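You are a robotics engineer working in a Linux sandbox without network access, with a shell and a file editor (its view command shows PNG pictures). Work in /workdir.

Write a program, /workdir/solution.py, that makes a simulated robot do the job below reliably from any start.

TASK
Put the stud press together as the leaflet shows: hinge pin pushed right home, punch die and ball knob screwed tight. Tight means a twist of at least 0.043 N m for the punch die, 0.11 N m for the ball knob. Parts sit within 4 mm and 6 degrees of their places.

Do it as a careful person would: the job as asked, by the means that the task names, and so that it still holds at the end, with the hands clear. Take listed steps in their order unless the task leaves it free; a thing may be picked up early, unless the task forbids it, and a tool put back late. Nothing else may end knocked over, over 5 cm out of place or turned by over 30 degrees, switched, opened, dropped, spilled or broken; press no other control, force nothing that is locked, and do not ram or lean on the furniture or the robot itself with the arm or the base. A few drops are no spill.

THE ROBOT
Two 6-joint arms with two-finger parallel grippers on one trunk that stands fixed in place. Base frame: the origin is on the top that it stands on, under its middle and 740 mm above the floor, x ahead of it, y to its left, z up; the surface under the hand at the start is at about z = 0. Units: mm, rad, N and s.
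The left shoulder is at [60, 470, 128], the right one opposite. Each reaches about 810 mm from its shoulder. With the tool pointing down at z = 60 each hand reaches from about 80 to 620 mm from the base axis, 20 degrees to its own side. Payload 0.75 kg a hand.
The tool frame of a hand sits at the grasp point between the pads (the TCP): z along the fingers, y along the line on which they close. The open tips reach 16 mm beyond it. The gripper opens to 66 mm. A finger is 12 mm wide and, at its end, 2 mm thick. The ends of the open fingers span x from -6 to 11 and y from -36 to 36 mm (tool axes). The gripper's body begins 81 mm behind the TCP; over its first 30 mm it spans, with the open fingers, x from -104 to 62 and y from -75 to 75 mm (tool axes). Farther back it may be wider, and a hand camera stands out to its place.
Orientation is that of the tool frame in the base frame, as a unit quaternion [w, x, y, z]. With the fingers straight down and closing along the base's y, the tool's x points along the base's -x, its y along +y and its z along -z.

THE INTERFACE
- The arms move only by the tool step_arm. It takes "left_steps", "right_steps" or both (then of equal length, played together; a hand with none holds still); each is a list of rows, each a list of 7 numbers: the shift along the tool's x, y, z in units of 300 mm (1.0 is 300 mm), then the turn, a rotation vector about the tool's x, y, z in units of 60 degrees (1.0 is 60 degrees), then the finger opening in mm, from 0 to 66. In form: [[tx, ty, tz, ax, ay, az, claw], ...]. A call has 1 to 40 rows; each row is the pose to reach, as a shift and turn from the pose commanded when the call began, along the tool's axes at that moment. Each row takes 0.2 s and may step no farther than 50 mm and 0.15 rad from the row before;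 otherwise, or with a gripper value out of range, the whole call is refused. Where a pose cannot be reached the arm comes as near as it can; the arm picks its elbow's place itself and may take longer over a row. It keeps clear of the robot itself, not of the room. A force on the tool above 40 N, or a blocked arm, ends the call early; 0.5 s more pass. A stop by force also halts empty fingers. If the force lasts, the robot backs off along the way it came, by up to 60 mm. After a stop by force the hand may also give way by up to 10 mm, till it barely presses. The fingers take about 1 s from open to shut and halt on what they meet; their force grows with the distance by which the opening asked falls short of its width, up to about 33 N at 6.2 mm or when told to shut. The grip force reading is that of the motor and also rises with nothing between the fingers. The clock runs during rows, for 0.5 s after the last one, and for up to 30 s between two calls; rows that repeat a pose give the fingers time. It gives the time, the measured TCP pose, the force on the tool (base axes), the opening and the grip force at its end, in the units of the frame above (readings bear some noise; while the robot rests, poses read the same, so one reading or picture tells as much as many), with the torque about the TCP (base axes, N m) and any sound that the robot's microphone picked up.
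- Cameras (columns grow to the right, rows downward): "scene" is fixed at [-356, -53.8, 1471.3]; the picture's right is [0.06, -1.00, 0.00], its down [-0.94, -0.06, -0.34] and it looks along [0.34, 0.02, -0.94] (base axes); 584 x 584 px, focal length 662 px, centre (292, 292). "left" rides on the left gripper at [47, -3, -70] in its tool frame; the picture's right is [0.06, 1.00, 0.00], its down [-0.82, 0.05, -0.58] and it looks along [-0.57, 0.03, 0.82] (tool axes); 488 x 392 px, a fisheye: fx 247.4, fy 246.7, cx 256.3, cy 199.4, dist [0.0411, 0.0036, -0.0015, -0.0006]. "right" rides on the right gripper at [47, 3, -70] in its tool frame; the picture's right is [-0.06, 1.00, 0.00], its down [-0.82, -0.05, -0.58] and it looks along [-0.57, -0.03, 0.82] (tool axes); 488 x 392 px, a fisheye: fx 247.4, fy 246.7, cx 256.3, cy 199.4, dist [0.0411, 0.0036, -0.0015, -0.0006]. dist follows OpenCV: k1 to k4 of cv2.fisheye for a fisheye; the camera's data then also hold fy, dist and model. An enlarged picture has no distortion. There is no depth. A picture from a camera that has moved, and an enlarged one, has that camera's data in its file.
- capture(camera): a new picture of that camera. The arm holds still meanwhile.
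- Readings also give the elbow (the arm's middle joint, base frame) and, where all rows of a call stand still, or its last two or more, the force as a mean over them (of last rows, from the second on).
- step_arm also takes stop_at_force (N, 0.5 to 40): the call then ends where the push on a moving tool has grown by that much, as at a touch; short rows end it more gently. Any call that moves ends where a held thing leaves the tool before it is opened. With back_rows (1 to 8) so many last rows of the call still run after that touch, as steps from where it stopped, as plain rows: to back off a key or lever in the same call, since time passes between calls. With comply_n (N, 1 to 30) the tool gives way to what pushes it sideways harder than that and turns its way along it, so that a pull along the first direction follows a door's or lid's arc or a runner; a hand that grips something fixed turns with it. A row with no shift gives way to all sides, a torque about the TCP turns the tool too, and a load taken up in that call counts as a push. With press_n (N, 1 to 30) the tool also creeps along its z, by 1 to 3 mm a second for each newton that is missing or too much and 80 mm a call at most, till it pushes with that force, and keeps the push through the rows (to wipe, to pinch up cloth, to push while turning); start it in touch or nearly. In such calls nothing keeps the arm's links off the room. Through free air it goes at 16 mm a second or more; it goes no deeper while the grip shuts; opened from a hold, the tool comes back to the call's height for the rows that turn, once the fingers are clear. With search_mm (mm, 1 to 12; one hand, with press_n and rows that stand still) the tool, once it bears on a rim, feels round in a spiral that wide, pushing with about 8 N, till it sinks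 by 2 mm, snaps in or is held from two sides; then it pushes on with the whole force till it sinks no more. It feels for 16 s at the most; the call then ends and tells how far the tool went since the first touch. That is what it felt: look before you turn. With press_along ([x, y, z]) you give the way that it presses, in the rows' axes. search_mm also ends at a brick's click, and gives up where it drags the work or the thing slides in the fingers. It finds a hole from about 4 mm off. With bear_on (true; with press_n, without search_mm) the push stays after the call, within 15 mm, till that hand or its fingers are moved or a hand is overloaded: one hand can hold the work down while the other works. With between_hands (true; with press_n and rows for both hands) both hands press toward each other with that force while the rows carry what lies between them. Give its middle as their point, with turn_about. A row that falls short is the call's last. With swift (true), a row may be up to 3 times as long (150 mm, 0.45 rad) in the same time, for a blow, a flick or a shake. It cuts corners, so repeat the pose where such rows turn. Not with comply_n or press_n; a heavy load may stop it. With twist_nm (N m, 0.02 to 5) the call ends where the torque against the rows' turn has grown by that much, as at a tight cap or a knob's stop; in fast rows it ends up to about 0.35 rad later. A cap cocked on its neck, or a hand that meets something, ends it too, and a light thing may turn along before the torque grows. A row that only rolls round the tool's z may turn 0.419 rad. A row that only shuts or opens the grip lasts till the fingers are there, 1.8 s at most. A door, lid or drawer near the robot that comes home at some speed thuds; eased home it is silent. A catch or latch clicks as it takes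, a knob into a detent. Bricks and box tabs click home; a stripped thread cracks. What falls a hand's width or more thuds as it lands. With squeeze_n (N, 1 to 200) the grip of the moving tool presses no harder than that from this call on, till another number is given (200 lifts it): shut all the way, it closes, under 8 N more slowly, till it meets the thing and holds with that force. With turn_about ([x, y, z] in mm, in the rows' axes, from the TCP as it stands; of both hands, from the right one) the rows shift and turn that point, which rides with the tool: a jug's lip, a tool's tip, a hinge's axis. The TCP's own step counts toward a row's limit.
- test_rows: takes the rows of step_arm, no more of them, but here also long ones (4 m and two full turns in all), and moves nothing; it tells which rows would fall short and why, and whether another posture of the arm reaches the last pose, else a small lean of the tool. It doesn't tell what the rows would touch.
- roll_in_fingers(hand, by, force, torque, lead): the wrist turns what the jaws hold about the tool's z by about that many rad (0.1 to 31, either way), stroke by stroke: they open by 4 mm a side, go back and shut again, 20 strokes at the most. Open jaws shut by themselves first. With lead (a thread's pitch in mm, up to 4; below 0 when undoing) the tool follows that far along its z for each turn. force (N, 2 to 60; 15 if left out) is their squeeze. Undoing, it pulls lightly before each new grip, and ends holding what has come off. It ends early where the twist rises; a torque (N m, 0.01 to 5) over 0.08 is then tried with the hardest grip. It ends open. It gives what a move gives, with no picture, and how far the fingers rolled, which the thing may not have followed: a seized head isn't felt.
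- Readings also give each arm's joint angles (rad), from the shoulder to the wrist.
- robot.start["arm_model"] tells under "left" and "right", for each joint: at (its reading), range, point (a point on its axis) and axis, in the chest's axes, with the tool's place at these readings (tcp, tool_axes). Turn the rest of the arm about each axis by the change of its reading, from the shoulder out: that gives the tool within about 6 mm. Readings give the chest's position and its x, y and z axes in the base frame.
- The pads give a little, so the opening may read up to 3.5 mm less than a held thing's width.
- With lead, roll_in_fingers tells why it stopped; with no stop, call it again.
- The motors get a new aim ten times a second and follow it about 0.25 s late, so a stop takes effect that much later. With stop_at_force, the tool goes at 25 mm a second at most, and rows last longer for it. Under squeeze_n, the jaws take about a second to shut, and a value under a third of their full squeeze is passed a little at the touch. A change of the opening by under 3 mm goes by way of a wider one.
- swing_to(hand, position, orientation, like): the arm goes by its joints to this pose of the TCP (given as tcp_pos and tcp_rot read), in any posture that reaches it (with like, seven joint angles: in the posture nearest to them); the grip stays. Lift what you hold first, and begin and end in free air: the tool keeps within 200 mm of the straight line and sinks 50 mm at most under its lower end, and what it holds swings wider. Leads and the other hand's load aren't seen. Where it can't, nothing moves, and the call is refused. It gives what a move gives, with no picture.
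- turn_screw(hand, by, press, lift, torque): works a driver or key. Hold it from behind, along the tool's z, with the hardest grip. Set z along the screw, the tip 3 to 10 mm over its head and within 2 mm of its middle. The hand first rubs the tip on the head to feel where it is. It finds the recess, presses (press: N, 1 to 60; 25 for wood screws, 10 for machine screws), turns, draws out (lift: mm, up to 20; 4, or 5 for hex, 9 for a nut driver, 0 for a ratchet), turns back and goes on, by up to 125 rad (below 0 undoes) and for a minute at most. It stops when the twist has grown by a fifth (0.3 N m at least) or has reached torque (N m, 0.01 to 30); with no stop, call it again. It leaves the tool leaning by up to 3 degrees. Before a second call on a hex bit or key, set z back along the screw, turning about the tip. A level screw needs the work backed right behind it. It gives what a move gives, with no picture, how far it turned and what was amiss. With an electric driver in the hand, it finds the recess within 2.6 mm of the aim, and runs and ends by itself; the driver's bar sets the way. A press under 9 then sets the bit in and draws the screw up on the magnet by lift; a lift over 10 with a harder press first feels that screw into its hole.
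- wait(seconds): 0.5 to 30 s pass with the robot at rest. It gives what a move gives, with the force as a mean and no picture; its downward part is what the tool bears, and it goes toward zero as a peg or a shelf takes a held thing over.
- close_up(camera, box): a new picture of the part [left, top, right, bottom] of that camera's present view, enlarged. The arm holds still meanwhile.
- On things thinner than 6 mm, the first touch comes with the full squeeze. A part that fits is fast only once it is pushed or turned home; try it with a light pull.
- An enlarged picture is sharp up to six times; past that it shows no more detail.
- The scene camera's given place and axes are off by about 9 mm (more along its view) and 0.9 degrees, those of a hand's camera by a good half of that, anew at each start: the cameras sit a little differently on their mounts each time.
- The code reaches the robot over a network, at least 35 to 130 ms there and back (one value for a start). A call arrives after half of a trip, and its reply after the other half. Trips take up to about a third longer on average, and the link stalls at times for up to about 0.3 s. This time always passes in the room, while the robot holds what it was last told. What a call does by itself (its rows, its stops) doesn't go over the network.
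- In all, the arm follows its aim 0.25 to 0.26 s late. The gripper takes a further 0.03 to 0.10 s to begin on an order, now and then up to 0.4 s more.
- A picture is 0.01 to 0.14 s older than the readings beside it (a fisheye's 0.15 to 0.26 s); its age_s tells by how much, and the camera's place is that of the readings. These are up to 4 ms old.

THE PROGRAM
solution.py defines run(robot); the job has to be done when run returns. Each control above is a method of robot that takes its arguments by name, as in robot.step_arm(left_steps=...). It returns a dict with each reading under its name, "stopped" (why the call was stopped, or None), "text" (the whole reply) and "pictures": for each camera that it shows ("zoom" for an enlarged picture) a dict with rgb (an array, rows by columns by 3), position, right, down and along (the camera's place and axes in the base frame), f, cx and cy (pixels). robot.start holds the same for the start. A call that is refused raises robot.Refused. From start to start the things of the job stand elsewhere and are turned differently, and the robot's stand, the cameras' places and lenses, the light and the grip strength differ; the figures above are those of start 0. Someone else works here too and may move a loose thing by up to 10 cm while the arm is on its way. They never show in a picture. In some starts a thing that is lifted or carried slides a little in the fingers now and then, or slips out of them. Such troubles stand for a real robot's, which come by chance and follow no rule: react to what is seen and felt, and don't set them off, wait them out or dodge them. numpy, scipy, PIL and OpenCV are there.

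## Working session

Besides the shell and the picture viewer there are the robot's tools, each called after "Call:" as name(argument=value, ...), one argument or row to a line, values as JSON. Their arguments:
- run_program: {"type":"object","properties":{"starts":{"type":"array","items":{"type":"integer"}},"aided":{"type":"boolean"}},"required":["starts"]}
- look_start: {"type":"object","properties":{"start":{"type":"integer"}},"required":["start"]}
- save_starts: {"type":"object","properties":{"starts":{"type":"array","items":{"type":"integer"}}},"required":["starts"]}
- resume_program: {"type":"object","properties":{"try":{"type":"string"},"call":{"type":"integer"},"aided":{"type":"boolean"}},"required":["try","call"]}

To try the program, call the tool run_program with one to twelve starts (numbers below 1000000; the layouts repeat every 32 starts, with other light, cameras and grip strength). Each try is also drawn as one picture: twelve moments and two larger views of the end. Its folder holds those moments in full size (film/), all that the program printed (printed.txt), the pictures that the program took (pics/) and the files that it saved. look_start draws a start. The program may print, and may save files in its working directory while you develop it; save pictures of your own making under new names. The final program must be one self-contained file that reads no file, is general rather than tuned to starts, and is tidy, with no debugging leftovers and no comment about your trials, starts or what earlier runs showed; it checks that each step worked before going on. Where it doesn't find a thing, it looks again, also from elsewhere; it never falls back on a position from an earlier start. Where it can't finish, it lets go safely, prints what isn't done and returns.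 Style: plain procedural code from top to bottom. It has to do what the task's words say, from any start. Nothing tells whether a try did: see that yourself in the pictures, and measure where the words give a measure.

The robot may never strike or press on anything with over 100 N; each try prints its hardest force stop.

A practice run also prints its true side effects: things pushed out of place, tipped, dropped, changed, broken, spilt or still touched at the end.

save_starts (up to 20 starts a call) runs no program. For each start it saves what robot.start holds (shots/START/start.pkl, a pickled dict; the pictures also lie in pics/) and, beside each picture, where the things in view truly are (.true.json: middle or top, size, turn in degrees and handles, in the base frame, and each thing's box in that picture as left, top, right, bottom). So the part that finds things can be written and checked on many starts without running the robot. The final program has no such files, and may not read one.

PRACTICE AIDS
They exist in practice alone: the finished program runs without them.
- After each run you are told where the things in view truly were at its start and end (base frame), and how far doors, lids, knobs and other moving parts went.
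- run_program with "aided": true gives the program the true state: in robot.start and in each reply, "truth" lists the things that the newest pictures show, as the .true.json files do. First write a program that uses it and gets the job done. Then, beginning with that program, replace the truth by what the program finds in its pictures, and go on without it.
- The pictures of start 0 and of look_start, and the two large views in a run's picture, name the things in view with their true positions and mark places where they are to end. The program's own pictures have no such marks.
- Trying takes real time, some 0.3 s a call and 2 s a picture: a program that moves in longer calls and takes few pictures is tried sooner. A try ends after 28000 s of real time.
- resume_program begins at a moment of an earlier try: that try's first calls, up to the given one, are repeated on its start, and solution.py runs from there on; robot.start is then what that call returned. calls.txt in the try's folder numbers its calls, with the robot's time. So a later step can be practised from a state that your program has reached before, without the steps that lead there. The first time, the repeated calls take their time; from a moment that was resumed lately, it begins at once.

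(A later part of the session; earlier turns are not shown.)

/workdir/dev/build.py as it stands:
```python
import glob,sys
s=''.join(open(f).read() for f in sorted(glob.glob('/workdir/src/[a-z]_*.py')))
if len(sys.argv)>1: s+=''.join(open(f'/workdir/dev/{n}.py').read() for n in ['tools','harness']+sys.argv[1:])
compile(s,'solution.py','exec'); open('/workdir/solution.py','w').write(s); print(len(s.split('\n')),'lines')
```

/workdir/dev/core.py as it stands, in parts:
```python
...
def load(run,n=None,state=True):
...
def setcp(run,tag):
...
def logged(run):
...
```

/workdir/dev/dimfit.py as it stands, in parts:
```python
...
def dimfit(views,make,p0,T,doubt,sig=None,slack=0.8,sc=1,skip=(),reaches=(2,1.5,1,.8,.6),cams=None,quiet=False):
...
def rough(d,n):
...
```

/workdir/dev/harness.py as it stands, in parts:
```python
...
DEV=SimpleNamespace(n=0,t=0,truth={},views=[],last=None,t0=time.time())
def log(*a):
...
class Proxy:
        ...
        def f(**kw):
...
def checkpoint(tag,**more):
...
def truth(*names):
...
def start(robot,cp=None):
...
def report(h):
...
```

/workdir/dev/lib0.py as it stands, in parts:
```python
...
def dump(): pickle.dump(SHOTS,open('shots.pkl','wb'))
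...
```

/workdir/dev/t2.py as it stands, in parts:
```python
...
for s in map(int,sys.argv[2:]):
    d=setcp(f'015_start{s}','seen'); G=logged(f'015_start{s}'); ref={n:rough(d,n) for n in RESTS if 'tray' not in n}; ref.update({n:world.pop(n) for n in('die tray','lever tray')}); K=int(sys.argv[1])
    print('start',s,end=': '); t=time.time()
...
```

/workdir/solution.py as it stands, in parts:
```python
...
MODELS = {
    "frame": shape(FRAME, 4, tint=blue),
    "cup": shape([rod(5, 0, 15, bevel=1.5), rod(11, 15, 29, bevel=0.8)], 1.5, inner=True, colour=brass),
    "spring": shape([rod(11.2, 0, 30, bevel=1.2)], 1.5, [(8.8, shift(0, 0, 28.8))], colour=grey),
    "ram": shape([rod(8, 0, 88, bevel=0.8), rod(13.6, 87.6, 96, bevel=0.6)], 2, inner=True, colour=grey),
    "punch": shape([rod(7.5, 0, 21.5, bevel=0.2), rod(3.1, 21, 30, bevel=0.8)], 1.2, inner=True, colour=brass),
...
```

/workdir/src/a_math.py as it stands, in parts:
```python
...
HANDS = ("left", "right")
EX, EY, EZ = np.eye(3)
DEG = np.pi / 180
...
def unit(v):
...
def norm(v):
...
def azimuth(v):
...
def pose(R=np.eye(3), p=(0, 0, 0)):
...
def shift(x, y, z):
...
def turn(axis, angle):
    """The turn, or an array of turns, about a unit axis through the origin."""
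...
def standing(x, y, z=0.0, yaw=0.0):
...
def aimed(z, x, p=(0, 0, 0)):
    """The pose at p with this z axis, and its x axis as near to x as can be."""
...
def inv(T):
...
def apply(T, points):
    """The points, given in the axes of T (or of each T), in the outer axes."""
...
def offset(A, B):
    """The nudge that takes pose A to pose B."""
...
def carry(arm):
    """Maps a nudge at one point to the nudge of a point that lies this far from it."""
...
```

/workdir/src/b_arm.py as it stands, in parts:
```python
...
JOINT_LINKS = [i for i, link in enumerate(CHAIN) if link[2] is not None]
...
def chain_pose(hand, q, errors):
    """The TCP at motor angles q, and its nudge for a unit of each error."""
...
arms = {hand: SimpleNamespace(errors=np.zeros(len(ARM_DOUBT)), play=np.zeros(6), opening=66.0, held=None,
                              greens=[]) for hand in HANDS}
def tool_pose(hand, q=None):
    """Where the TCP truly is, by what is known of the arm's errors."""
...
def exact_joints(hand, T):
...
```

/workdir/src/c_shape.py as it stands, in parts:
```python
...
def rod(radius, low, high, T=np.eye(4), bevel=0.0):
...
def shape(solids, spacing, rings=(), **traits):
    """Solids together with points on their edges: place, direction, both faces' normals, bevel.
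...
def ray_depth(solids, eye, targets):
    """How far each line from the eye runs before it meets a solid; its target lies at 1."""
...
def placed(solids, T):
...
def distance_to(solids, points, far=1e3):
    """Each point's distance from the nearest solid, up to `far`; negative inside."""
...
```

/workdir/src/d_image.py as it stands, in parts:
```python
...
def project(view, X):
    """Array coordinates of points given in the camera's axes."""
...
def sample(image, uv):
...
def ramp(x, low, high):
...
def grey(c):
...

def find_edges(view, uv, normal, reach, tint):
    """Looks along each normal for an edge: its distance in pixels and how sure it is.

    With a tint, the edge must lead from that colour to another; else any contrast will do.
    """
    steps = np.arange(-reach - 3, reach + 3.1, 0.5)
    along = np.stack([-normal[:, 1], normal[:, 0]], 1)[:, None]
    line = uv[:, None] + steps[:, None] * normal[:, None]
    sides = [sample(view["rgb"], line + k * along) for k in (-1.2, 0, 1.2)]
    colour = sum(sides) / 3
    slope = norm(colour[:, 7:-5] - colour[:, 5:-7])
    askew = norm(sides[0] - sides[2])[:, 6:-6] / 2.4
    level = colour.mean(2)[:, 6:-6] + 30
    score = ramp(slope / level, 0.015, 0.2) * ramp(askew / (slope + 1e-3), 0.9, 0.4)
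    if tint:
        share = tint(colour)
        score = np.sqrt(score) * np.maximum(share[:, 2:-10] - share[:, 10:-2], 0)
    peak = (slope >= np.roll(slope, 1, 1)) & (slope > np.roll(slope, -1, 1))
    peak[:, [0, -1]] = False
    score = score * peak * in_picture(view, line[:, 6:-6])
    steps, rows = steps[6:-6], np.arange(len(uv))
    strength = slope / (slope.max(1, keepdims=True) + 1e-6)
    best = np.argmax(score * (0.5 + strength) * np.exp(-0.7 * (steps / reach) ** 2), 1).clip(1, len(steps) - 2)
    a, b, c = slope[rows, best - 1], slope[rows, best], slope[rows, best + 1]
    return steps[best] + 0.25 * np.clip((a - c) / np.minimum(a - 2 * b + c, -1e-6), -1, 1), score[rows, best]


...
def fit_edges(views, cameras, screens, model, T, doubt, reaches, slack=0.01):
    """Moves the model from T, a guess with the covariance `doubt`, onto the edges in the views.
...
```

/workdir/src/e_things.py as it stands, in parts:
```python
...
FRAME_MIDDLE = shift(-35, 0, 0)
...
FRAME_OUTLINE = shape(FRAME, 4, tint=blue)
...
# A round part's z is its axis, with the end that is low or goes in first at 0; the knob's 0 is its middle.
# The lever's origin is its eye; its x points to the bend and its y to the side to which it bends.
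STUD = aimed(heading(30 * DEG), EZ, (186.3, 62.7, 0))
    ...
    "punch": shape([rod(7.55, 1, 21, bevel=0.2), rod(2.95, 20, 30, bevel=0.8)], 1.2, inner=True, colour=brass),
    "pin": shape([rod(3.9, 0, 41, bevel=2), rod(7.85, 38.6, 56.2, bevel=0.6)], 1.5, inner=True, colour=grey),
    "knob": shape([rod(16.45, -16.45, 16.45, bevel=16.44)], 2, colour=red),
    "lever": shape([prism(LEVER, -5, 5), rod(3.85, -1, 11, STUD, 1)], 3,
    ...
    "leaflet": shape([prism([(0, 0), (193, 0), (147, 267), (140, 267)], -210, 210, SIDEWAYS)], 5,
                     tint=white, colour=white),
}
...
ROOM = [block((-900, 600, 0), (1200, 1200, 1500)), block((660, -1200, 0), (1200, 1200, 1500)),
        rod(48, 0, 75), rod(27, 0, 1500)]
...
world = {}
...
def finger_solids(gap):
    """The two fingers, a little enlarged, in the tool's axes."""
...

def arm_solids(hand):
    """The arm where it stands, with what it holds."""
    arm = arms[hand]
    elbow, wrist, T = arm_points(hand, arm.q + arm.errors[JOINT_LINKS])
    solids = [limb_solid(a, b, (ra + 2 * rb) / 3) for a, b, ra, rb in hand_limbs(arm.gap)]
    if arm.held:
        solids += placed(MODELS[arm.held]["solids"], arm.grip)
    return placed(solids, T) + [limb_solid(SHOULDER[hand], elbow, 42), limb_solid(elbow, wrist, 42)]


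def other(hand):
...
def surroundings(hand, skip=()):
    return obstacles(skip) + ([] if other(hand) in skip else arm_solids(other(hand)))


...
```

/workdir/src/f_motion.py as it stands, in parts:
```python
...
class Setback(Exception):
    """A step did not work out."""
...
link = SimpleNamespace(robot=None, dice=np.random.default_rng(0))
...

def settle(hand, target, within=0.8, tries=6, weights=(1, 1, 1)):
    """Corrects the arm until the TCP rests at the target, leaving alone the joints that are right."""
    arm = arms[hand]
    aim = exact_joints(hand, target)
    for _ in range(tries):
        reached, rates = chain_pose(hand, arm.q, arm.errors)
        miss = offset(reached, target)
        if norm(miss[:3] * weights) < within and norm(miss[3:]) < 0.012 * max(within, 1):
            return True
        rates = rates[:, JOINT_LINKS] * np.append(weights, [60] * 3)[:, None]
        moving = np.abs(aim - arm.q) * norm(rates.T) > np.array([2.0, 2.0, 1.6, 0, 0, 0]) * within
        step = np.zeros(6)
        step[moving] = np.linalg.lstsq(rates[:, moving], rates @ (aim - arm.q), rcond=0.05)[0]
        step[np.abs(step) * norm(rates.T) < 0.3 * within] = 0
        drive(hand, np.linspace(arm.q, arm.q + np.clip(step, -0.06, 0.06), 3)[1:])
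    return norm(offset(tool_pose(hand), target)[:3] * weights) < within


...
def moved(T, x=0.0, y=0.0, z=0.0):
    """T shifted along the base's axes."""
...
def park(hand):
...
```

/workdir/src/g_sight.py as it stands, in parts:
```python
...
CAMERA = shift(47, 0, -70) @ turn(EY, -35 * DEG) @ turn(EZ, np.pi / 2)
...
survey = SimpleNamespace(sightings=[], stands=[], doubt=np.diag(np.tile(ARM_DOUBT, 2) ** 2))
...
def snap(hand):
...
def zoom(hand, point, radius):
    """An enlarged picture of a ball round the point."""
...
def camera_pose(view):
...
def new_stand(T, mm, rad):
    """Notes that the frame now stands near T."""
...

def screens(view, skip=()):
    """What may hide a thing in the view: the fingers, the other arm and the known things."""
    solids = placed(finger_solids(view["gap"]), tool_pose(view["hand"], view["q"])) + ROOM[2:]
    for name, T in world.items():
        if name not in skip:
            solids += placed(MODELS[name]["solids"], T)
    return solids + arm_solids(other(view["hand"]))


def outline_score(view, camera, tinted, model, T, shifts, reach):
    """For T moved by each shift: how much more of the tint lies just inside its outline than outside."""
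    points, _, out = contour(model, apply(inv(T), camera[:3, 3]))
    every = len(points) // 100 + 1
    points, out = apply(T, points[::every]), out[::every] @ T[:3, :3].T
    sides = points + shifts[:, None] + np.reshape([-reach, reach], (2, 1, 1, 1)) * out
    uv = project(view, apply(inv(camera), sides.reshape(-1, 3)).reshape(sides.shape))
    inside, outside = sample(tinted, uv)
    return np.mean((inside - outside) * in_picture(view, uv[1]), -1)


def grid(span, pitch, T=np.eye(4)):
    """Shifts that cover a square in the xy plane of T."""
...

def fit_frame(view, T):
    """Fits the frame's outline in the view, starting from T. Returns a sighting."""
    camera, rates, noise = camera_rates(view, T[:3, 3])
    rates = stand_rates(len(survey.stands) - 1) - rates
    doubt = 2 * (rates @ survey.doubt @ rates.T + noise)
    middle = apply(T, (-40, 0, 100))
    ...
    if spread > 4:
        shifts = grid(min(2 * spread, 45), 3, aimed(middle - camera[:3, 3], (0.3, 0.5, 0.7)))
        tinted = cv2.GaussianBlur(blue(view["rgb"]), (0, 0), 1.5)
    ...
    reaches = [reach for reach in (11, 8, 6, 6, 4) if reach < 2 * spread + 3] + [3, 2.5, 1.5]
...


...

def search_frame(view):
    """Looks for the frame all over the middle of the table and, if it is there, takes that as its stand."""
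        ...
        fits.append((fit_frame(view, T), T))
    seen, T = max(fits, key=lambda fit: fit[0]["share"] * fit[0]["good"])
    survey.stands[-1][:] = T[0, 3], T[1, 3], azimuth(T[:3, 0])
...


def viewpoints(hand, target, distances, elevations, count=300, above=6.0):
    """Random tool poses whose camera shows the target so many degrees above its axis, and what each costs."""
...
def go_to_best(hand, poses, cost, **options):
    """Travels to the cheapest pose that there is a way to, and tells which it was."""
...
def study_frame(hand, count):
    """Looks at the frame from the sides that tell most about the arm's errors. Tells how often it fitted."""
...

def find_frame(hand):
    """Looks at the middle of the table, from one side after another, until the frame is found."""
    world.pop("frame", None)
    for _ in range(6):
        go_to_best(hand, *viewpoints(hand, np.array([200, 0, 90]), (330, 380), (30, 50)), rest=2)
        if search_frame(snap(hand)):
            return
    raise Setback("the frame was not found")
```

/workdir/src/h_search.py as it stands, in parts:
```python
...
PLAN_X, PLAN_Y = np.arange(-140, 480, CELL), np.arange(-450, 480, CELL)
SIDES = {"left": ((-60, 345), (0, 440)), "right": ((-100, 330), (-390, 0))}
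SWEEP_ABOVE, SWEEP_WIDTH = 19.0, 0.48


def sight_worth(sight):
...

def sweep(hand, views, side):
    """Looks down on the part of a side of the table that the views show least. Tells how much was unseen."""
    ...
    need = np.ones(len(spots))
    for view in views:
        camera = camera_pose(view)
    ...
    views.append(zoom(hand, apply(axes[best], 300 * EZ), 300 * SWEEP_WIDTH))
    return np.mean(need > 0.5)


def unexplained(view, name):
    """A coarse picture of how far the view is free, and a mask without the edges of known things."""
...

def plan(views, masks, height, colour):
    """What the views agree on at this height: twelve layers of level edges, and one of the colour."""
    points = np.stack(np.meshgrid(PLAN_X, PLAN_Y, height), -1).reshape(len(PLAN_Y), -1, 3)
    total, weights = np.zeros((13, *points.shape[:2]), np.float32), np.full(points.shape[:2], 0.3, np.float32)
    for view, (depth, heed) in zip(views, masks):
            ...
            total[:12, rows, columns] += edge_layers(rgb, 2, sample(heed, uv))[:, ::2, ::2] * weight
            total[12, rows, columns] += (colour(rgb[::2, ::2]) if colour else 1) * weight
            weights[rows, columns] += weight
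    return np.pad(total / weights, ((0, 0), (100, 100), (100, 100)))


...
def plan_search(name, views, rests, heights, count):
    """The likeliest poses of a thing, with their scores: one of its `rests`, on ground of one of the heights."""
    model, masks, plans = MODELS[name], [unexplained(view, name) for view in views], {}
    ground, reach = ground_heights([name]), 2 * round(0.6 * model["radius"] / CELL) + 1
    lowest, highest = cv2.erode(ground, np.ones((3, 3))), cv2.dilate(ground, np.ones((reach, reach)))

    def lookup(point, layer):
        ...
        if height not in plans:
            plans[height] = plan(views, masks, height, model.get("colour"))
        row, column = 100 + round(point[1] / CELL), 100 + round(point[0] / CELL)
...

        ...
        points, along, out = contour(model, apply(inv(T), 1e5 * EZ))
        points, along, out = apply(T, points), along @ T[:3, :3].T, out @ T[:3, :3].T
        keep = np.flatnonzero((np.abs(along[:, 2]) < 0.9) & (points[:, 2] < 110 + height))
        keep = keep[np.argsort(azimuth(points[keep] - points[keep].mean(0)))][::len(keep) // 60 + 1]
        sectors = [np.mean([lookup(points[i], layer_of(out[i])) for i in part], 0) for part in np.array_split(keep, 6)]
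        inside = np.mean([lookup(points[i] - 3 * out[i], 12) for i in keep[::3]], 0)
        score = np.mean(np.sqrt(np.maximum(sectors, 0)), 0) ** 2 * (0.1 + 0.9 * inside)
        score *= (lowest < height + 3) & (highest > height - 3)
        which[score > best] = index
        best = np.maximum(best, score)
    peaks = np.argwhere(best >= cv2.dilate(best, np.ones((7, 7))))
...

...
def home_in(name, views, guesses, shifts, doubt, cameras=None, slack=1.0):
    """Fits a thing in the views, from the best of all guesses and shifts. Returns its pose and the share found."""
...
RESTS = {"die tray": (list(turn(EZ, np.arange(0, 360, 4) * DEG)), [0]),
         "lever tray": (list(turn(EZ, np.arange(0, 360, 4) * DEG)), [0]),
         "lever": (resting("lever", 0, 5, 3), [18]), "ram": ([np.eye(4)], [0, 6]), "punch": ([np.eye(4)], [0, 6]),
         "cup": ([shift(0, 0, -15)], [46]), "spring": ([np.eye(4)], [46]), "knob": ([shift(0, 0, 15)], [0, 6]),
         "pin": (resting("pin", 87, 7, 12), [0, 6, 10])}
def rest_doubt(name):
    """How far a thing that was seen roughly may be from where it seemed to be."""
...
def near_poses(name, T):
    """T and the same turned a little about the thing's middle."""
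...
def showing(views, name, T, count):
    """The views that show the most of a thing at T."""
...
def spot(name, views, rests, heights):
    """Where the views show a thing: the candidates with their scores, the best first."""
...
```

View /tmp/m.png

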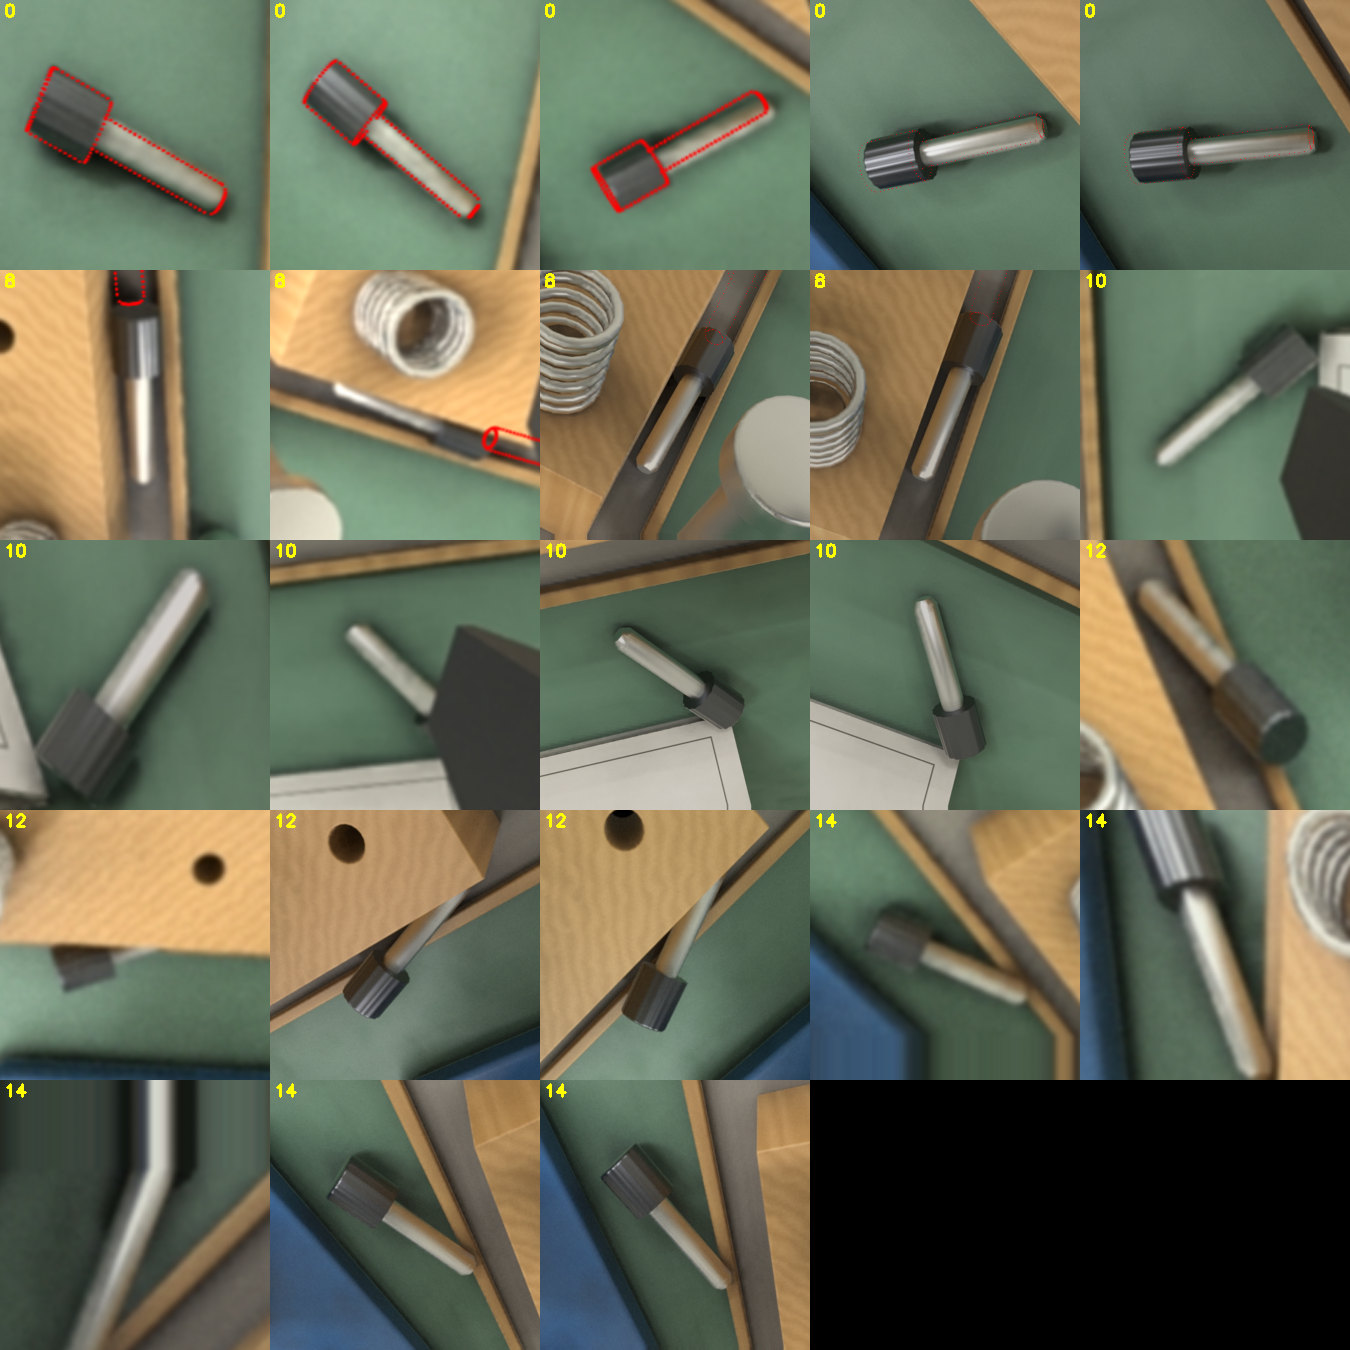

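```bash
cd /workdir && cat > dev/t4.py <<'EOF'
exec(open('/workdir/dev/dimfit.py').read())
P={}
for s in (0,5,6,7,8,10,11,12,13,14):
    d=setcp(f'015_start{s}','seen'); G=logged(f'015_start{s}'); ref=rough(d,'pin'); m=MODELS['pin']['middle']
    fl=ref@shift(0,0,28)@turn(EX,np.pi)@shift(0,0,-28); lev=unit(np.cross(EZ,ref[:3,2])); c=pose(p=apply(ref,m))
    fl2=c@turn(EZ,np.pi)@inv(c)@ref
    T,sh=home_in('pin',G['pin'],near_poses('pin',ref)+near_poses('pin',fl2),grid(8,1.3),rest_doubt('pin')); P[s]=T
    print(s,round(sh,2),apply(T,m),T[:3,2])
    for v in showing(G['left'][:6],'pin',T,3):
        cam=camera_pose(v); f=lambda zs,r: np.median(sample(v['rgb'],project(v,apply(inv(cam),(apply(T,np.outer(zs,EZ))[:,None]+np.outer(r,lev)).reshape(-1,3)))),0).round()
        print('    shank',f(np.arange(4,34.),[-1.5,0,1.5]),'head',f(np.arange(42,54.),np.arange(-5,6.)),'beside',f(np.arange(4,34.),[-6]),f(np.arange(4,34.),[6]))
pickle.dump(P,open('/workdir/dev/pins.pkl','wb'))
EOF
python3 dev/t4.py
```

```text
0 0.8 [151.69 145.79   9.18] [-0.45 -0.89  0.1 ]
    shank [163. 163. 146.] head [73. 74. 70.] beside [31. 40. 32.] [ 96. 119. 100.]
    shank [185. 186. 166.] head [102. 104.  99.] beside [78. 95. 81.] [ 99. 121. 104.]
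    shank [144. 138. 113.] head [86. 88. 84.] beside [128. 139. 122.] [62. 79. 66.]
5 0.63 [244.34 209.54  14.8 ] [0.15 0.99 0.03]
    shank [206. 204. 197.] head [71. 70. 65.] beside [59. 67. 53.] [ 86. 104.  85.]
    shank [210. 210. 201.] head [88. 89. 86.] beside [ 93. 112.  93.] [102. 122. 105.]
    shank [223. 226. 213.] head [79. 78. 70.] beside [ 92. 110.  92.] [ 85. 105.  84.]
6 0.8 [186.45 161.49  13.31] [-0.99  0.03  0.16]
    shank [162. 157. 141.] head [61. 62. 60.] beside [18. 10.  2.] [49. 45. 40.]
    shank [170. 163. 144.] head [66. 66. 62.] beside [225. 176. 111.] [63. 47. 34.]
    shank [75. 63. 50.] head [75. 73. 66.] beside [93. 72. 50.] [104. 103.  92.]
7 0.72 [280.84 112.26   8.36] [0.89 0.44 0.11]
    shank [207. 222. 222.] head [88. 89. 84.] beside [ 84. 103.  89.] [ 85. 105.  90.]
    shank [209. 228. 225.] head [87. 90. 88.] beside [107. 133. 113.] [53. 65. 51.]
8 0.69 [186.34 141.64  15.05] [ 1.   -0.03  0.06]
    shank [248. 240. 224.] head [96. 93. 90.] beside [78. 73. 70.] [88. 73. 59.]
    shank [192. 166. 140.] head [80. 79. 77.] beside [79. 64. 48.] [207. 161. 104.]
10 0.76 [317.03 203.34   7.41] [0.77 0.63 0.1 ]
    shank [157. 155. 137.] head [81. 83. 77.] beside [127. 138. 122.] [ 83. 104.  87.]
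    shank [204. 200. 195.] head [74. 74. 70.] beside [ 81. 101.  84.] [36. 45. 37.]
    shank [159. 158. 143.] head [56. 57. 54.] beside [73. 88. 73.] [68. 87. 71.]
11 0.6 [257.74 239.88  11.9 ] [-0.92 -0.38  0.1 ]
    shank [168. 168. 155.] head [74. 74. 71.] beside [59. 71. 56.] [77. 93. 79.]
    shank [168. 170. 155.] head [71. 72. 67.] beside [54. 63. 51.] [77. 93. 78.]
    shank [149. 151. 132.] head [61. 60. 53.] beside [69. 71. 60.] [120. 131. 116.]
12 0.81 [204.9  158.78  19.03] [-0.94 -0.25  0.23]
    shank [151. 121.  83.] head [79. 74. 63.] beside [57. 53. 46.] [116. 101.  77.]
    shank [236. 187. 126.] head [76. 74. 68.] beside [239. 190. 125.] [127. 127. 106.]
    shank [124. 103.  71.] head [43. 44. 41.] beside [60. 57. 50.] [56. 52. 44.]
13 0.74 [251.99 154.94  15.82] [0.37 0.93 0.03]
    shank [191. 188. 177.] head [64. 62. 58.] beside [73. 69. 59.] [96. 93. 83.]
    shank [179. 176. 167.] head [61. 59. 56.] beside [57. 55. 49.] [82. 78. 73.]
    shank [186. 185. 173.] head [76. 77. 74.] beside [89. 87. 78.] [91. 87. 80.]
14 0.71 [158.11 119.7   11.31] [-0.88 -0.47 -0.11]
    shank [124. 104.  74.] head [73. 71. 64.] beside [155. 158. 142.] [58. 52. 41.]
    shank [180. 175. 162.] head [126. 127. 124.] beside [78. 94. 80.] [78. 65. 45.]
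    shank [ 99. 101.  95.] head [89. 91. 88.] beside [50. 59. 50.] [104.  92.  74.]
```

```bash
cd /workdir && python3 - <<'EOF'
import re
def sub(f,a,b,n=1):
    s=open(f).read(); assert s.count(a)>=1,(f,a); open(f,'w').write(s.replace(a,b) if n==0 else s.replace(a,b,n))
sub('src/d_image.py','''def find_edges(''','''def dark(c):
    return grey(c) * ramp(c[..., 1], 140, 105)


def shiny(c):
    return ramp(c[..., 1], 100, 150) * ramp(c[..., 2] / (c[..., 0] + 1), 0.45, 0.7) * ramp(c[..., 0] / (c[..., 1] + 1), 0.8, 0.9)


def find_edges(''')
s=open('src/e_things.py').read()
s=s.replace('''(rod(7.85, 38.6, 56.2, bevel=0.6)], 1.5, inner=True, colour=grey)'''[1:],'''rod(7.85, 38.6, 56.2, bevel=0.6)], 1.5, inner=True,
                 colours=[(shiny, 38), (dark, 99)])''')
s=re.sub(r'colour=(brass|grey|red)',r'colours=[(\1, 99)]',s).replace(', colour=white','')
s=s.replace("# The lever's origin is its eye;","# Its `colours` each reach up to a height on that axis.\n# The lever's origin is its eye;")
open('src/e_things.py','w').write(s)
f='src/h_search.py'
sub(f,'''def plan(views, masks, height, colour):
    """What the views agree on at this height: twelve layers of level edges, and one of the colour."""''','''def plan(views, masks, height, colours):
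    """What the views agree on at this height: twelve layers of level edges, and one for each colour."""''')
sub(f,'''    total, weights = np.zeros((13, *points.shape[:2]), np.float32), np.full(points.shape[:2], 0.3, np.float32)''','''    total = np.zeros((12 + len(colours), *points.shape[:2]), np.float32)
    weights = np.full(points.shape[:2], 0.3, np.float32)''')
sub(f,'''            total[12, rows, columns] += (colour(rgb[::2, ::2]) if colour else 1) * weight
''','''            for layer, (colour, _) in zip(total[12:], colours):
                layer[rows, columns] += colour(rgb[::2, ::2]) * weight
''')
sub(f,'''plan(views, masks, height, model.get("colour"))''','''plan(views, masks, height, colours)''')
sub(f,'''    model, masks, plans = MODELS[name], [unexplained(view, name) for view in views], {}
''','''    model, masks, plans = MODELS[name], [unexplained(view, name) for view in views], {}
    colours = model.get("colours", [])
''')
sub(f,'''        points, along, out = apply(T, points), along @ T[:3, :3].T, out @ T[:3, :3].T
        keep = np.flatnonzero''','''        zone = np.searchsorted([top for _, top in colours], points[:, 2])
        points, along, out = apply(T, points), along @ T[:3, :3].T, out @ T[:3, :3].T
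        keep = np.flatnonzero''')
sub(f,'''        inside = np.mean([lookup(points[i] - 3 * out[i], 12) for i in keep[::3]], 0)
        score = np.mean(np.sqrt(np.maximum(sectors, 0)), 0) ** 2 * (0.1 + 0.9 * inside)
''','''        score = np.mean(np.sqrt(np.maximum(sectors, 0)), 0) ** 2
        for k in set(zone[keep]) if colours else ():
            score *= 0.1 + 0.9 * np.mean([lookup(points[i] - 3 * out[i], 12 + k) for i in keep[zone[keep] == k][::3]], 0)
''')
s=open('dev/t2.py').read().replace("K=int(sys.argv[1])","K=int(sys.argv[1]); ref['pin']=pickle.load(open('/workdir/dev/pins.pkl','rb'))[s]"); open('dev/t2.py','w').write(s)
EOF
(python3 dev/t2.py 6 0 5 6 7 8 > /tmp/a.txt & python3 dev/t2.py 6 10 11 12 13 14 > /tmp/b.txt; wait; cat /tmp/a.txt /tmp/b.txt)
```

```text
start 0: die 61*79 / - | cup 46*90 / 4*71 | spr 40*82 / 28*28 | ram 48*81 / 14*30 | pun 36*71 / - | pin 17*73 / 11*37 | lev 60*64 / - | lev 48*82 / 24*26 | kno 54*97 / - | 33
start 5: die 58*74 / - | cup 42*86 / 4*69 | spr 30*90 / 21*24 | ram 37*100 / 12*26 | pun 31*68 / - | pin 25*51 / 15*46 | lev 59*64 / - | lev 49*77 / 22*21 | kno 57*97 / - | 27
start 6: die 63*87 / - | cup 44*86 / 4*84 | spr 32*85 / 11*46 | ram 46*77 / 17*33 | pun 22*72 / - | pin 19*84 / 11*57 | lev 54*61 / - | lev 41*83 / 22*35 | kno 52*89 / - | 24
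start 7: die 56*78 / - | cup 33*85 / - | spr 36*86 / 22*23 | ram 52*91 / 14*22 | pun 23*80 / - | pin 23*75 / 9*38 | lev 57*76 / - | lev 43*83 / 22*24 | kno 55*98 / - | 26
start 8: die 59*78 / - | cup 45*81 / 4*73 | spr 34*95 / 11*32 | ram 47*83 / 11*36 | pun 30*74 / - | pin 17*64 / 16*43 | lev 56*70 / - | lev 41*80 / 24*31 | kno 55*100 / - | 29
start 10: die 59*79 / - | cup 44*93 / 4*76 | spr 37*85 / 13*28 | ram 41*81 / 14*27 | pun 37*82 / - | pin 20*68 / 9*45 | lev 54*64 / - | lev 42*84 / 24*22 | kno 54*86 / - | 28
start 11: die 61*79 / - | cup 33*93 / 4*75 | spr 33*88 / 8*31 | ram 52*75 / 27*40 | pun 26*88 / - | pin 25*77 / 11*37 | lev 56*73 / - | lev - / 40*75 XX| kno 56*94 / - | 30
start 12: die 61*77 / - | cup 38*87 / 5*19 | spr 35*75 / 24*27 | ram 44*75 / 16*20 | pun 28*76 / - | pin - / 12*38 XX| lev 59*63 / - | lev 45*81 / 23*27 | kno 60*92 / - | 28
start 13: die 60*77 / - | cup 40*89 / 4*63 | spr 38*80 / 9*47 | ram 40*75 / 13*31 | pun 34*78 / - | pin 28*69 / 9*36 | lev 58*77 / - | lev 46*75 / 18*25 | kno 54*93 / - | 28
start 14: die 59*78 / - | cup 40*79 / 4*28 | spr 37*68 / 15*38 | ram 23*64 / 23*25 | pun 35*62 / - | pin - / 11*57 XX| lev 56*75 / - | lev 36*85 / 25*38 | kno 63*99 / - | 26
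```

```bash
cd /workdir && cat > /tmp/ed.py <<'EOF'
def sub(f,a,b,n=1):
    f='/workdir/'+f; s=open(f).read(); assert s.count(a)>=1,(f,a); open(f,'w').write(s.replace(a,b) if n==0 else s.replace(a,b,n))
def cut(f,a,b,new):
    f='/workdir/'+f; s=open(f).read(); i=s.index(a); j=s.index(b,i+1) if b else len(s); open(f,'w').write(s[:i]+new+s[j:])
def add(f,t): open('/workdir/'+f,'a').write(t)
EOF
cp /tmp/ed.py dev/ed.py; python3 - <<'EOF'
exec(open('/workdir/dev/ed.py').read())
sub('src/e_things.py','''def arm_solids(hand):
    """The arm where it stands, with what it holds."""''','''def arm_solids(hand, skip=()):
    """The arm where it stands, with what it holds."""''')
sub('src/e_things.py','''    if arm.held:
        solids +=''','''    if arm.held and arm.held not in skip:
        solids +=''')
sub('src/e_things.py','arm_solids(other(hand)))','arm_solids(other(hand), skip))')
cut('src/g_sight.py','def screens','def outline_score','''def screens(view, skip=()):
    """What may hide a thing in the view: the fingers, what they hold, the other arm and the known things."""
    arm, solids = arms[view["hand"]], finger_solids(view["gap"])
    if arm.held and arm.held not in skip:
        solids += placed(MODELS[arm.held]["solids"], arm.grip)
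    solids = placed(solids, tool_pose(view["hand"], view["q"])) + ROOM[2:]
    for name, T in world.items():
        if name not in skip:
            solids += placed(MODELS[name]["solids"], T)
    return solids + arm_solids(other(view["hand"]), skip)


''')
sub('src/g_sight.py','def fit_frame(','''def facing(camera, point):
    """A pose whose xy plane lies across the camera's line of sight to the point."""
    return aimed(point - camera[:3, 3], (0.3, 0.5, 0.7))


def outline_search(view, model, guesses, span):
    """Each guess shifted over the table to where its outline suits the model's tint best; the best first."""
    camera, tinted = camera_pose(view), cv2.GaussianBlur(model["tint"](view["rgb"]), (0, 0), 2.0)
    found = []
    for T in guesses:
        for shifts, reach in ((grid(span, 10), 6.3), (grid(16, 4), 4.3)):
            scores = outline_score(view, camera, tinted, model, T, shifts, reach)
            T = moved(T, *shifts[scores.argmax()])
        found.append((scores.max(), T))
    return [T for _, T in sorted(found, key=lambda item: -item[0])]


def fit_frame(''')
sub('src/g_sight.py','aimed(middle - camera[:3, 3], (0.3, 0.5, 0.7)))','facing(camera, middle))')
cut('src/g_sight.py','def search_frame','    seen, T = max(fits','''def search_frame(view, guesses, span):
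    """Looks for the frame round the guesses and, if it is there, takes that as its stand."""
    new_stand(guesses[0], 20, 0.12)
    fits = []
    for T in outline_search(view, FRAME_OUTLINE, guesses, span)[:6]:
        world["frame"] = T
        fits.append((fit_frame(view, T), T))
''')
cut('src/g_sight.py','def find_frame',None,'''def find_frame(hand):
    """Looks at the middle of the table, from one side after another, until the frame is found."""
    world.pop("frame", None)
    guesses = standing(200, 0, 0, np.arange(0, 360, 10) * DEG) @ inv(FRAME_MIDDLE)
    for _ in range(6):
        go_to_best(hand, *viewpoints(hand, np.array([200, 0, 90]), (330, 380), (30, 50)), rest=2)
        if search_frame(snap(hand), guesses, 140):
            return
    raise Setback("the frame was not found")


def find_leaflet():
    """Finds the leaflet's stand, so that the arms can keep clear of it."""
    model, guesses = MODELS["leaflet"], standing(350, 0, 0, np.arange(-20, 21, 4) * DEG)
    doubt = np.diag([10, 10, 1, 0.005, 0.005, 0.05]) ** 2
    for hand in HANDS * 3:
        poses, cost = viewpoints(hand, np.array([400, 0, 120]), (400, 480), (30, 60), 600, 12)
        go_to_best(hand, poses, cost + 0.05 * np.abs((poses @ CAMERA)[:, :2, 3] - (80, 0)).sum(1), rest=2)
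        view = snap(hand)
        park(hand)
        fits = [fit_edges([view], [camera_pose(view)], [screens(view)], model, T, doubt, (12, 8, 6, 4, 3), 1.5)
                for T in outline_search(view, model, guesses, 170)[:3]]
        T, _, share = max(fits, key=lambda fit: fit[2])
        if share > 0.6:
            world["leaflet"] = T
            return
    raise Setback("the leaflet was not found")
''')
f='src/h_search.py'
sub(f,'''SIDES = {"left": ((-60, 345), (0, 440)), "right": ((-100, 330), (-390, 0))}
''','')
cut(f,'def sweep','    for view in views:','''def sweep(hand, views, centre):
    """Looks down on the part of the table round the centre that the views show least."""
    spots = np.stack(np.meshgrid(PLAN_X[15:-45:6], PLAN_Y[15:-10:6], 12), -1).reshape(-1, 3)
    solids = ROOM[2:] + [solid for name, T in world.items() for solid in placed(MODELS[name]["solids"], T)]
    spots = spots[distance_to(solids, spots, 10) > 1]
    need = 0.06 + 0.94 * ramp(norm(spots[:, :2] - centre[:2]), 290, 120)
''')
sub(f,'''    return np.mean(need > 0.5)
''','')
add(f,'''

def go_and_see(hand, points, distances, elevations, skip=(), earlier=(), apart=45):
    """Takes the camera to where it sees the points best, so many degrees away from the earlier views."""
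    middle = np.mean(points, 0)
    poses, cost = viewpoints(hand, middle, distances, elevations, 500, 14)
    eyes, solids = (poses @ CAMERA)[:, :3, 3], surroundings(hand, ["table", *skip])
    for view in earlier:
        along = np.abs(unit(eyes - middle) @ unit(camera_pose(view)[:3, 3] - middle))
        cost += 30 * ramp(np.arccos(along), apart * DEG, 0)
    order = np.argsort(cost)[:80]
    hidden = np.array([np.mean(ray_depth(solids, eyes[i], points) < 0.99) for i in order])
    go_to_best(hand, poses[order], cost[order] + 40 * hidden, rest=2)


def look_closely(hand, name, T):
    """Looks at a thing from two sides and notes its pose. Tells whether it was there, near T."""
    model, views = MODELS[name], []
    middle, radius = apply(T, model["middle"]), model["radius"] + 18
    axis = apply(T, np.outer(np.linspace(0.1, 1.9, 7), model["middle"]))
    near = max(165, 2 * radius)
    for _ in range(2):
        go_and_see(hand, axis + 4 * EZ, (near, near + 45), (35, 88), [name], views)
        views.append(zoom(hand, middle, radius))
    T, share = home_in(name, views, near_poses(name, T), grid(8, 1.3), rest_doubt(name))
    if share > SURE:
        world[name] = T
    return share > SURE


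def seek(hand, names, centre):
    """Looks over the table round the centre until it has found the things."""
    views, tried = [], []
    for count in range(14):
        sweep(hand, views, centre)
        for name in [name for name in names if name not in world and count >= 2]:
            for _, score, share, T in spot(name, views, *RESTS[name])[:2]:
                middle = apply(T, MODELS[name]["middle"])
                if share > SURE and score > 0.15:
                    world[name] = T
                    centre = middle if "tray" in name else centre
                elif share > 0.45 and count >= 4 and all(n != name or norm(middle - p) > 12 for n, p in tried):
                    tried.append((name, middle))
                    look_closely(hand, name, T)
                if name in world:
                    break
            if name not in world and "tray" in name:
                break
        if all(name in world for name in names):
            return
    raise Setback("not found: " + ", ".join(name for name in names if name not in world))
''')
sub(f,'SWEEP_ABOVE, SWEEP_WIDTH = 19.0, 0.48\n','SWEEP_ABOVE, SWEEP_WIDTH = 19.0, 0.48\nSURE = 0.6\n')
cut('src/f_motion.py','def settle','        moving =','''def settle(hand, target, within=0.8, tries=6, weights=(1, 1, 1), pivot=np.eye(4)):
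    """Corrects the arm until a point of the tool rests at the target, leaving alone the joints that are right."""
    arm = arms[hand]
    aim = exact_joints(hand, target)
    for left in range(tries, -1, -1):
        reached, rates = chain_pose(hand, arm.q, arm.errors)
        miss = offset(reached @ pivot, target @ pivot)
        there = norm(miss[:3] * weights) < within and norm(miss[3:]) < 0.012 * max(within, 1)
        if there or not left:
            return there
        rates = carry(reached[:3, :3] @ pivot[:3, 3]) @ rates[:, JOINT_LINKS] * np.append(weights, [60] * 3)[:, None]
''')
sub('src/f_motion.py','''    return norm(offset(tool_pose(hand), target)[:3] * weights) < within
''','')
add('dev/harness.py','''
def traced(name,fmt=lambda r,*a,**k: r):
    f=globals()[name]
    def g(*a,**k):
        r=f(*a,**k); log(name,fmt(r,*a,**k)); return r
    globals()[name]=g
traced('spot',lambda r,n,*a,**k:(n,[(round(float(x[1]),2),round(float(x[2]),2),apply(x[3],MODELS[n]['middle']).round().tolist()) for x in r[:2]]))
traced('look_closely',lambda r,h,n,*a:(n,r))
traced('search_frame',lambda r,*a:(r,round(float(survey.sightings[-1]['share']),2) if r else ''))
def compare(*names):
    link.robot.capture(camera='scene')
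    for n in names or world:
        if n in DEV.truth and n in world: log('  cmp',n,(apply(world[n],MODELS[n]['middle'])-DEV.truth[n]['centre']).round(1),'yaw',round(azimuth(world[n][:3,0])/DEG),DEV.truth[n]['yaw'])
''')
EOF
cat > dev/exp6.py <<'EOF'
def run(robot):
    start(robot); park('right'); find_frame('left')
    for h in HANDS: study_frame(h,6); report(h); park(h)
    find_leaflet(); checkpoint('cal')
    seek('left',['die tray','cup','spring','ram','punch','pin'],np.array([150,230,0])); park('left')
    seek('right',['lever tray','lever','knob'],np.array([130,-210,0])); park('right')
    compare(); checkpoint('seen')
EOF
python3 dev/build.py exp6
```

```text
1580 lines
```

Call:
run_program(
  starts=[1,3,12,14],
  aided=true,
)

```text
start 1: the program ran to its end; ended at 166 s after 54 calls; force stops 0; side effects: none; picture: runs/016_start1/film.png
truly, at the start (base frame, mm): stud press frame middle [184.0, -27.0, 105.0], turned -87.0 degrees; cup die middle [180.0, 288.0, 46.0], turned -85.0 degrees; return spring middle [187.0, 219.0, 61.0], turned -85.0 degrees; ram middle [39.0, 261.0, 48.0], turned 15.0 degrees; press lever middle [194.0, -217.0, 23.0], turned -72.0 degrees; hinge pin middle [194.0, 58.0, 7.0], turned -98.0 degrees; punch die middle [103.0, 302.0, 21.0], turned -75.0 degrees; ball knob middle [-14.0, -104.0, 16.0], turned 12.0 degrees; stud press leaflet middle [462.0, 24.0, 133.0], turned -89.0 degrees; lever tray middle [183.0, -211.0, 9.0], turned -90.0 degrees; die tray middle [198.0, 255.0, 29.0], turned -85.0 degrees
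truly, at the end (base frame, mm): stud press frame middle [184.0, -27.0, 105.0], turned -87.0 degrees; cup die middle [180.0, 288.0, 46.0], turned -85.0 degrees; return spring middle [187.0, 219.0, 61.0], turned -85.0 degrees; ram middle [39.0, 261.0, 48.0], turned 15.0 degrees; press lever middle [194.0, -217.0, 23.0], turned -72.0 degrees; hinge pin middle [194.0, 58.0, 7.0], turned -98.0 degrees; punch die middle [103.0, 302.0, 21.0], turned -75.0 degrees; ball knob middle [-14.0, -104.0, 16.0], turned 12.0 degrees; die tray middle [198.0, 255.0, 29.0], turned -85.0 degrees; lever tray middle [183.0, -211.0, 9.0], turned -90.0 degrees

start 3: the program ran to its end; ended at 171 s after 56 calls; force stops 0; side effects: none; picture: runs/016_start3/film.png
truly, at the start (base frame, mm): stud press frame middle [227.0, -16.0, 105.0], turned -93.0 degrees; cup die middle [144.0, 261.0, 46.0], turned -93.0 degrees; return spring middle [141.0, 191.0, 61.0], turned -93.0 degrees; ram middle [89.0, 139.0, 48.0], turned -67.0 degrees; press lever middle [190.0, -204.0, 23.0], turned -67.0 degrees; hinge pin middle [255.0, 87.0, 7.0], turned 120.0 degrees; punch die middle [98.0, 192.0, 21.0], turned 105.0 degrees; ball knob middle [-17.0, -257.0, 16.0], turned 74.0 degrees; stud press leaflet middle [451.0, -32.0, 133.0], turned -89.0 degrees; die tray middle [157.0, 225.0, 29.0], turned -93.0 degrees; lever tray middle [179.0, -198.0, 9.0], turned -85.0 degrees
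truly, at the end (base frame, mm): stud press frame middle [227.0, -16.0, 105.0], turned -93.0 degrees; cup die middle [144.0, 261.0, 46.0], turned -93.0 degrees; return spring middle [141.0, 191.0, 61.0], turned -93.0 degrees; ram middle [89.0, 139.0, 48.0], turned -67.0 degrees; press lever middle [190.0, -204.0, 23.0], turned -67.0 degrees; hinge pin middle [255.0, 87.0, 7.0], turned 120.0 degrees; punch die middle [98.0, 192.0, 21.0], turned 105.0 degrees; ball knob middle [-17.0, -257.0, 16.0], turned 74.0 degrees; die tray middle [157.0, 225.0, 29.0], turned -93.0 degrees; lever tray middle [179.0, -198.0, 9.0], turned -85.0 degrees; stud press leaflet middle [451.0, -32.0, 133.0], turned -89.0 degrees

start 12: the program ran to its end; ended at 188 s after 64 calls; force stops 0; side effects: none; picture: runs/016_start12/film.png
truly, at the start (base frame, mm): stud press frame middle [230.0, 49.0, 105.0], turned 88.0 degrees; cup die middle [159.0, 269.0, 46.0], turned -92.0 degrees; return spring middle [156.0, 199.0, 61.0], turned -92.0 degrees; ram middle [2.0, 270.0, 48.0], turned -70.0 degrees; press lever middle [191.0, -204.0, 23.0], turned -67.0 degrees; hinge pin middle [202.0, 157.0, 16.0], turned -75.0 degrees; punch die middle [7.0, 183.0, 15.0], turned 9.0 degrees; ball knob middle [-15.0, -192.0, 16.0], turned 115.0 degrees; die tray middle [172.0, 233.0, 29.0], turned -92.0 degrees; stud press leaflet middle [460.0, 14.0, 133.0], turned -89.0 degrees; lever tray middle [179.0, -198.0, 9.0], turned -85.0 degrees
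truly, at the end (base frame, mm): stud press frame middle [230.0, 49.0, 105.0], turned 88.0 degrees; cup die middle [159.0, 269.0, 46.0], turned -92.0 degrees; return spring middle [156.0, 199.0, 61.0], turned -92.0 degrees; ram middle [2.0, 270.0, 48.0], turned -70.0 degrees; press lever middle [191.0, -204.0, 23.0], turned -67.0 degrees; hinge pin middle [202.0, 157.0, 16.0], turned -75.0 degrees; punch die middle [7.0, 183.0, 15.0], turned 9.0 degrees; ball knob middle [-15.0, -192.0, 16.0], turned 115.0 degrees; die tray middle [172.0, 233.0, 29.0], turned -92.0 degrees; lever tray middle [179.0, -198.0, 9.0], turned -85.0 degrees; stud press leaflet middle [460.0, 14.0, 133.0], turned -89.0 degrees

start 14: the program ran to its end; ended at 166 s after 57 calls; force stops 0; side effects: none; picture: runs/016_start14/film.png
truly, at the start (base frame, mm): stud press frame middle [189.0, 40.0, 105.0], turned 96.0 degrees; cup die middle [150.0, 245.0, 46.0], turned -90.0 degrees; return spring middle [150.0, 175.0, 61.0], turned -90.0 degrees; ram middle [165.0, 378.0, 48.0], turned 92.0 degrees; press lever middle [199.0, -276.0, 23.0], turned -74.0 degrees; hinge pin middle [159.0, 118.0, 11.0], turned 123.0 degrees; punch die middle [13.0, 180.0, 15.0], turned -64.0 degrees; ball knob middle [86.0, -83.0, 16.0], turned 160.0 degrees; stud press leaflet middle [458.0, 26.0, 133.0], turned -90.0 degrees; die tray middle [165.0, 210.0, 29.0], turned -90.0 degrees; lever tray middle [188.0, -269.0, 9.0], turned -91.0 degrees
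truly, at the end (base frame, mm): stud press frame middle [189.0, 40.0, 105.0], turned 96.0 degrees; cup die middle [150.0, 245.0, 46.0], turned -90.0 degrees; return spring middle [150.0, 175.0, 61.0], turned -90.0 degrees; ram middle [165.0, 378.0, 48.0], turned 92.0 degrees; press lever middle [199.0, -276.0, 23.0], turned -74.0 degrees; hinge pin middle [159.0, 118.0, 11.0], turned 123.0 degrees; punch die middle [13.0, 180.0, 15.0], turned -64.0 degrees; ball knob middle [86.0, -83.0, 16.0], turned 160.0 degrees; lever tray middle [188.0, -269.0, 9.0], turned -91.0 degrees; die tray middle [165.0, 210.0, 29.0], turned -90.0 degrees; stud press leaflet middle [458.0, 26.0, 133.0], turned -90.0 degrees
```

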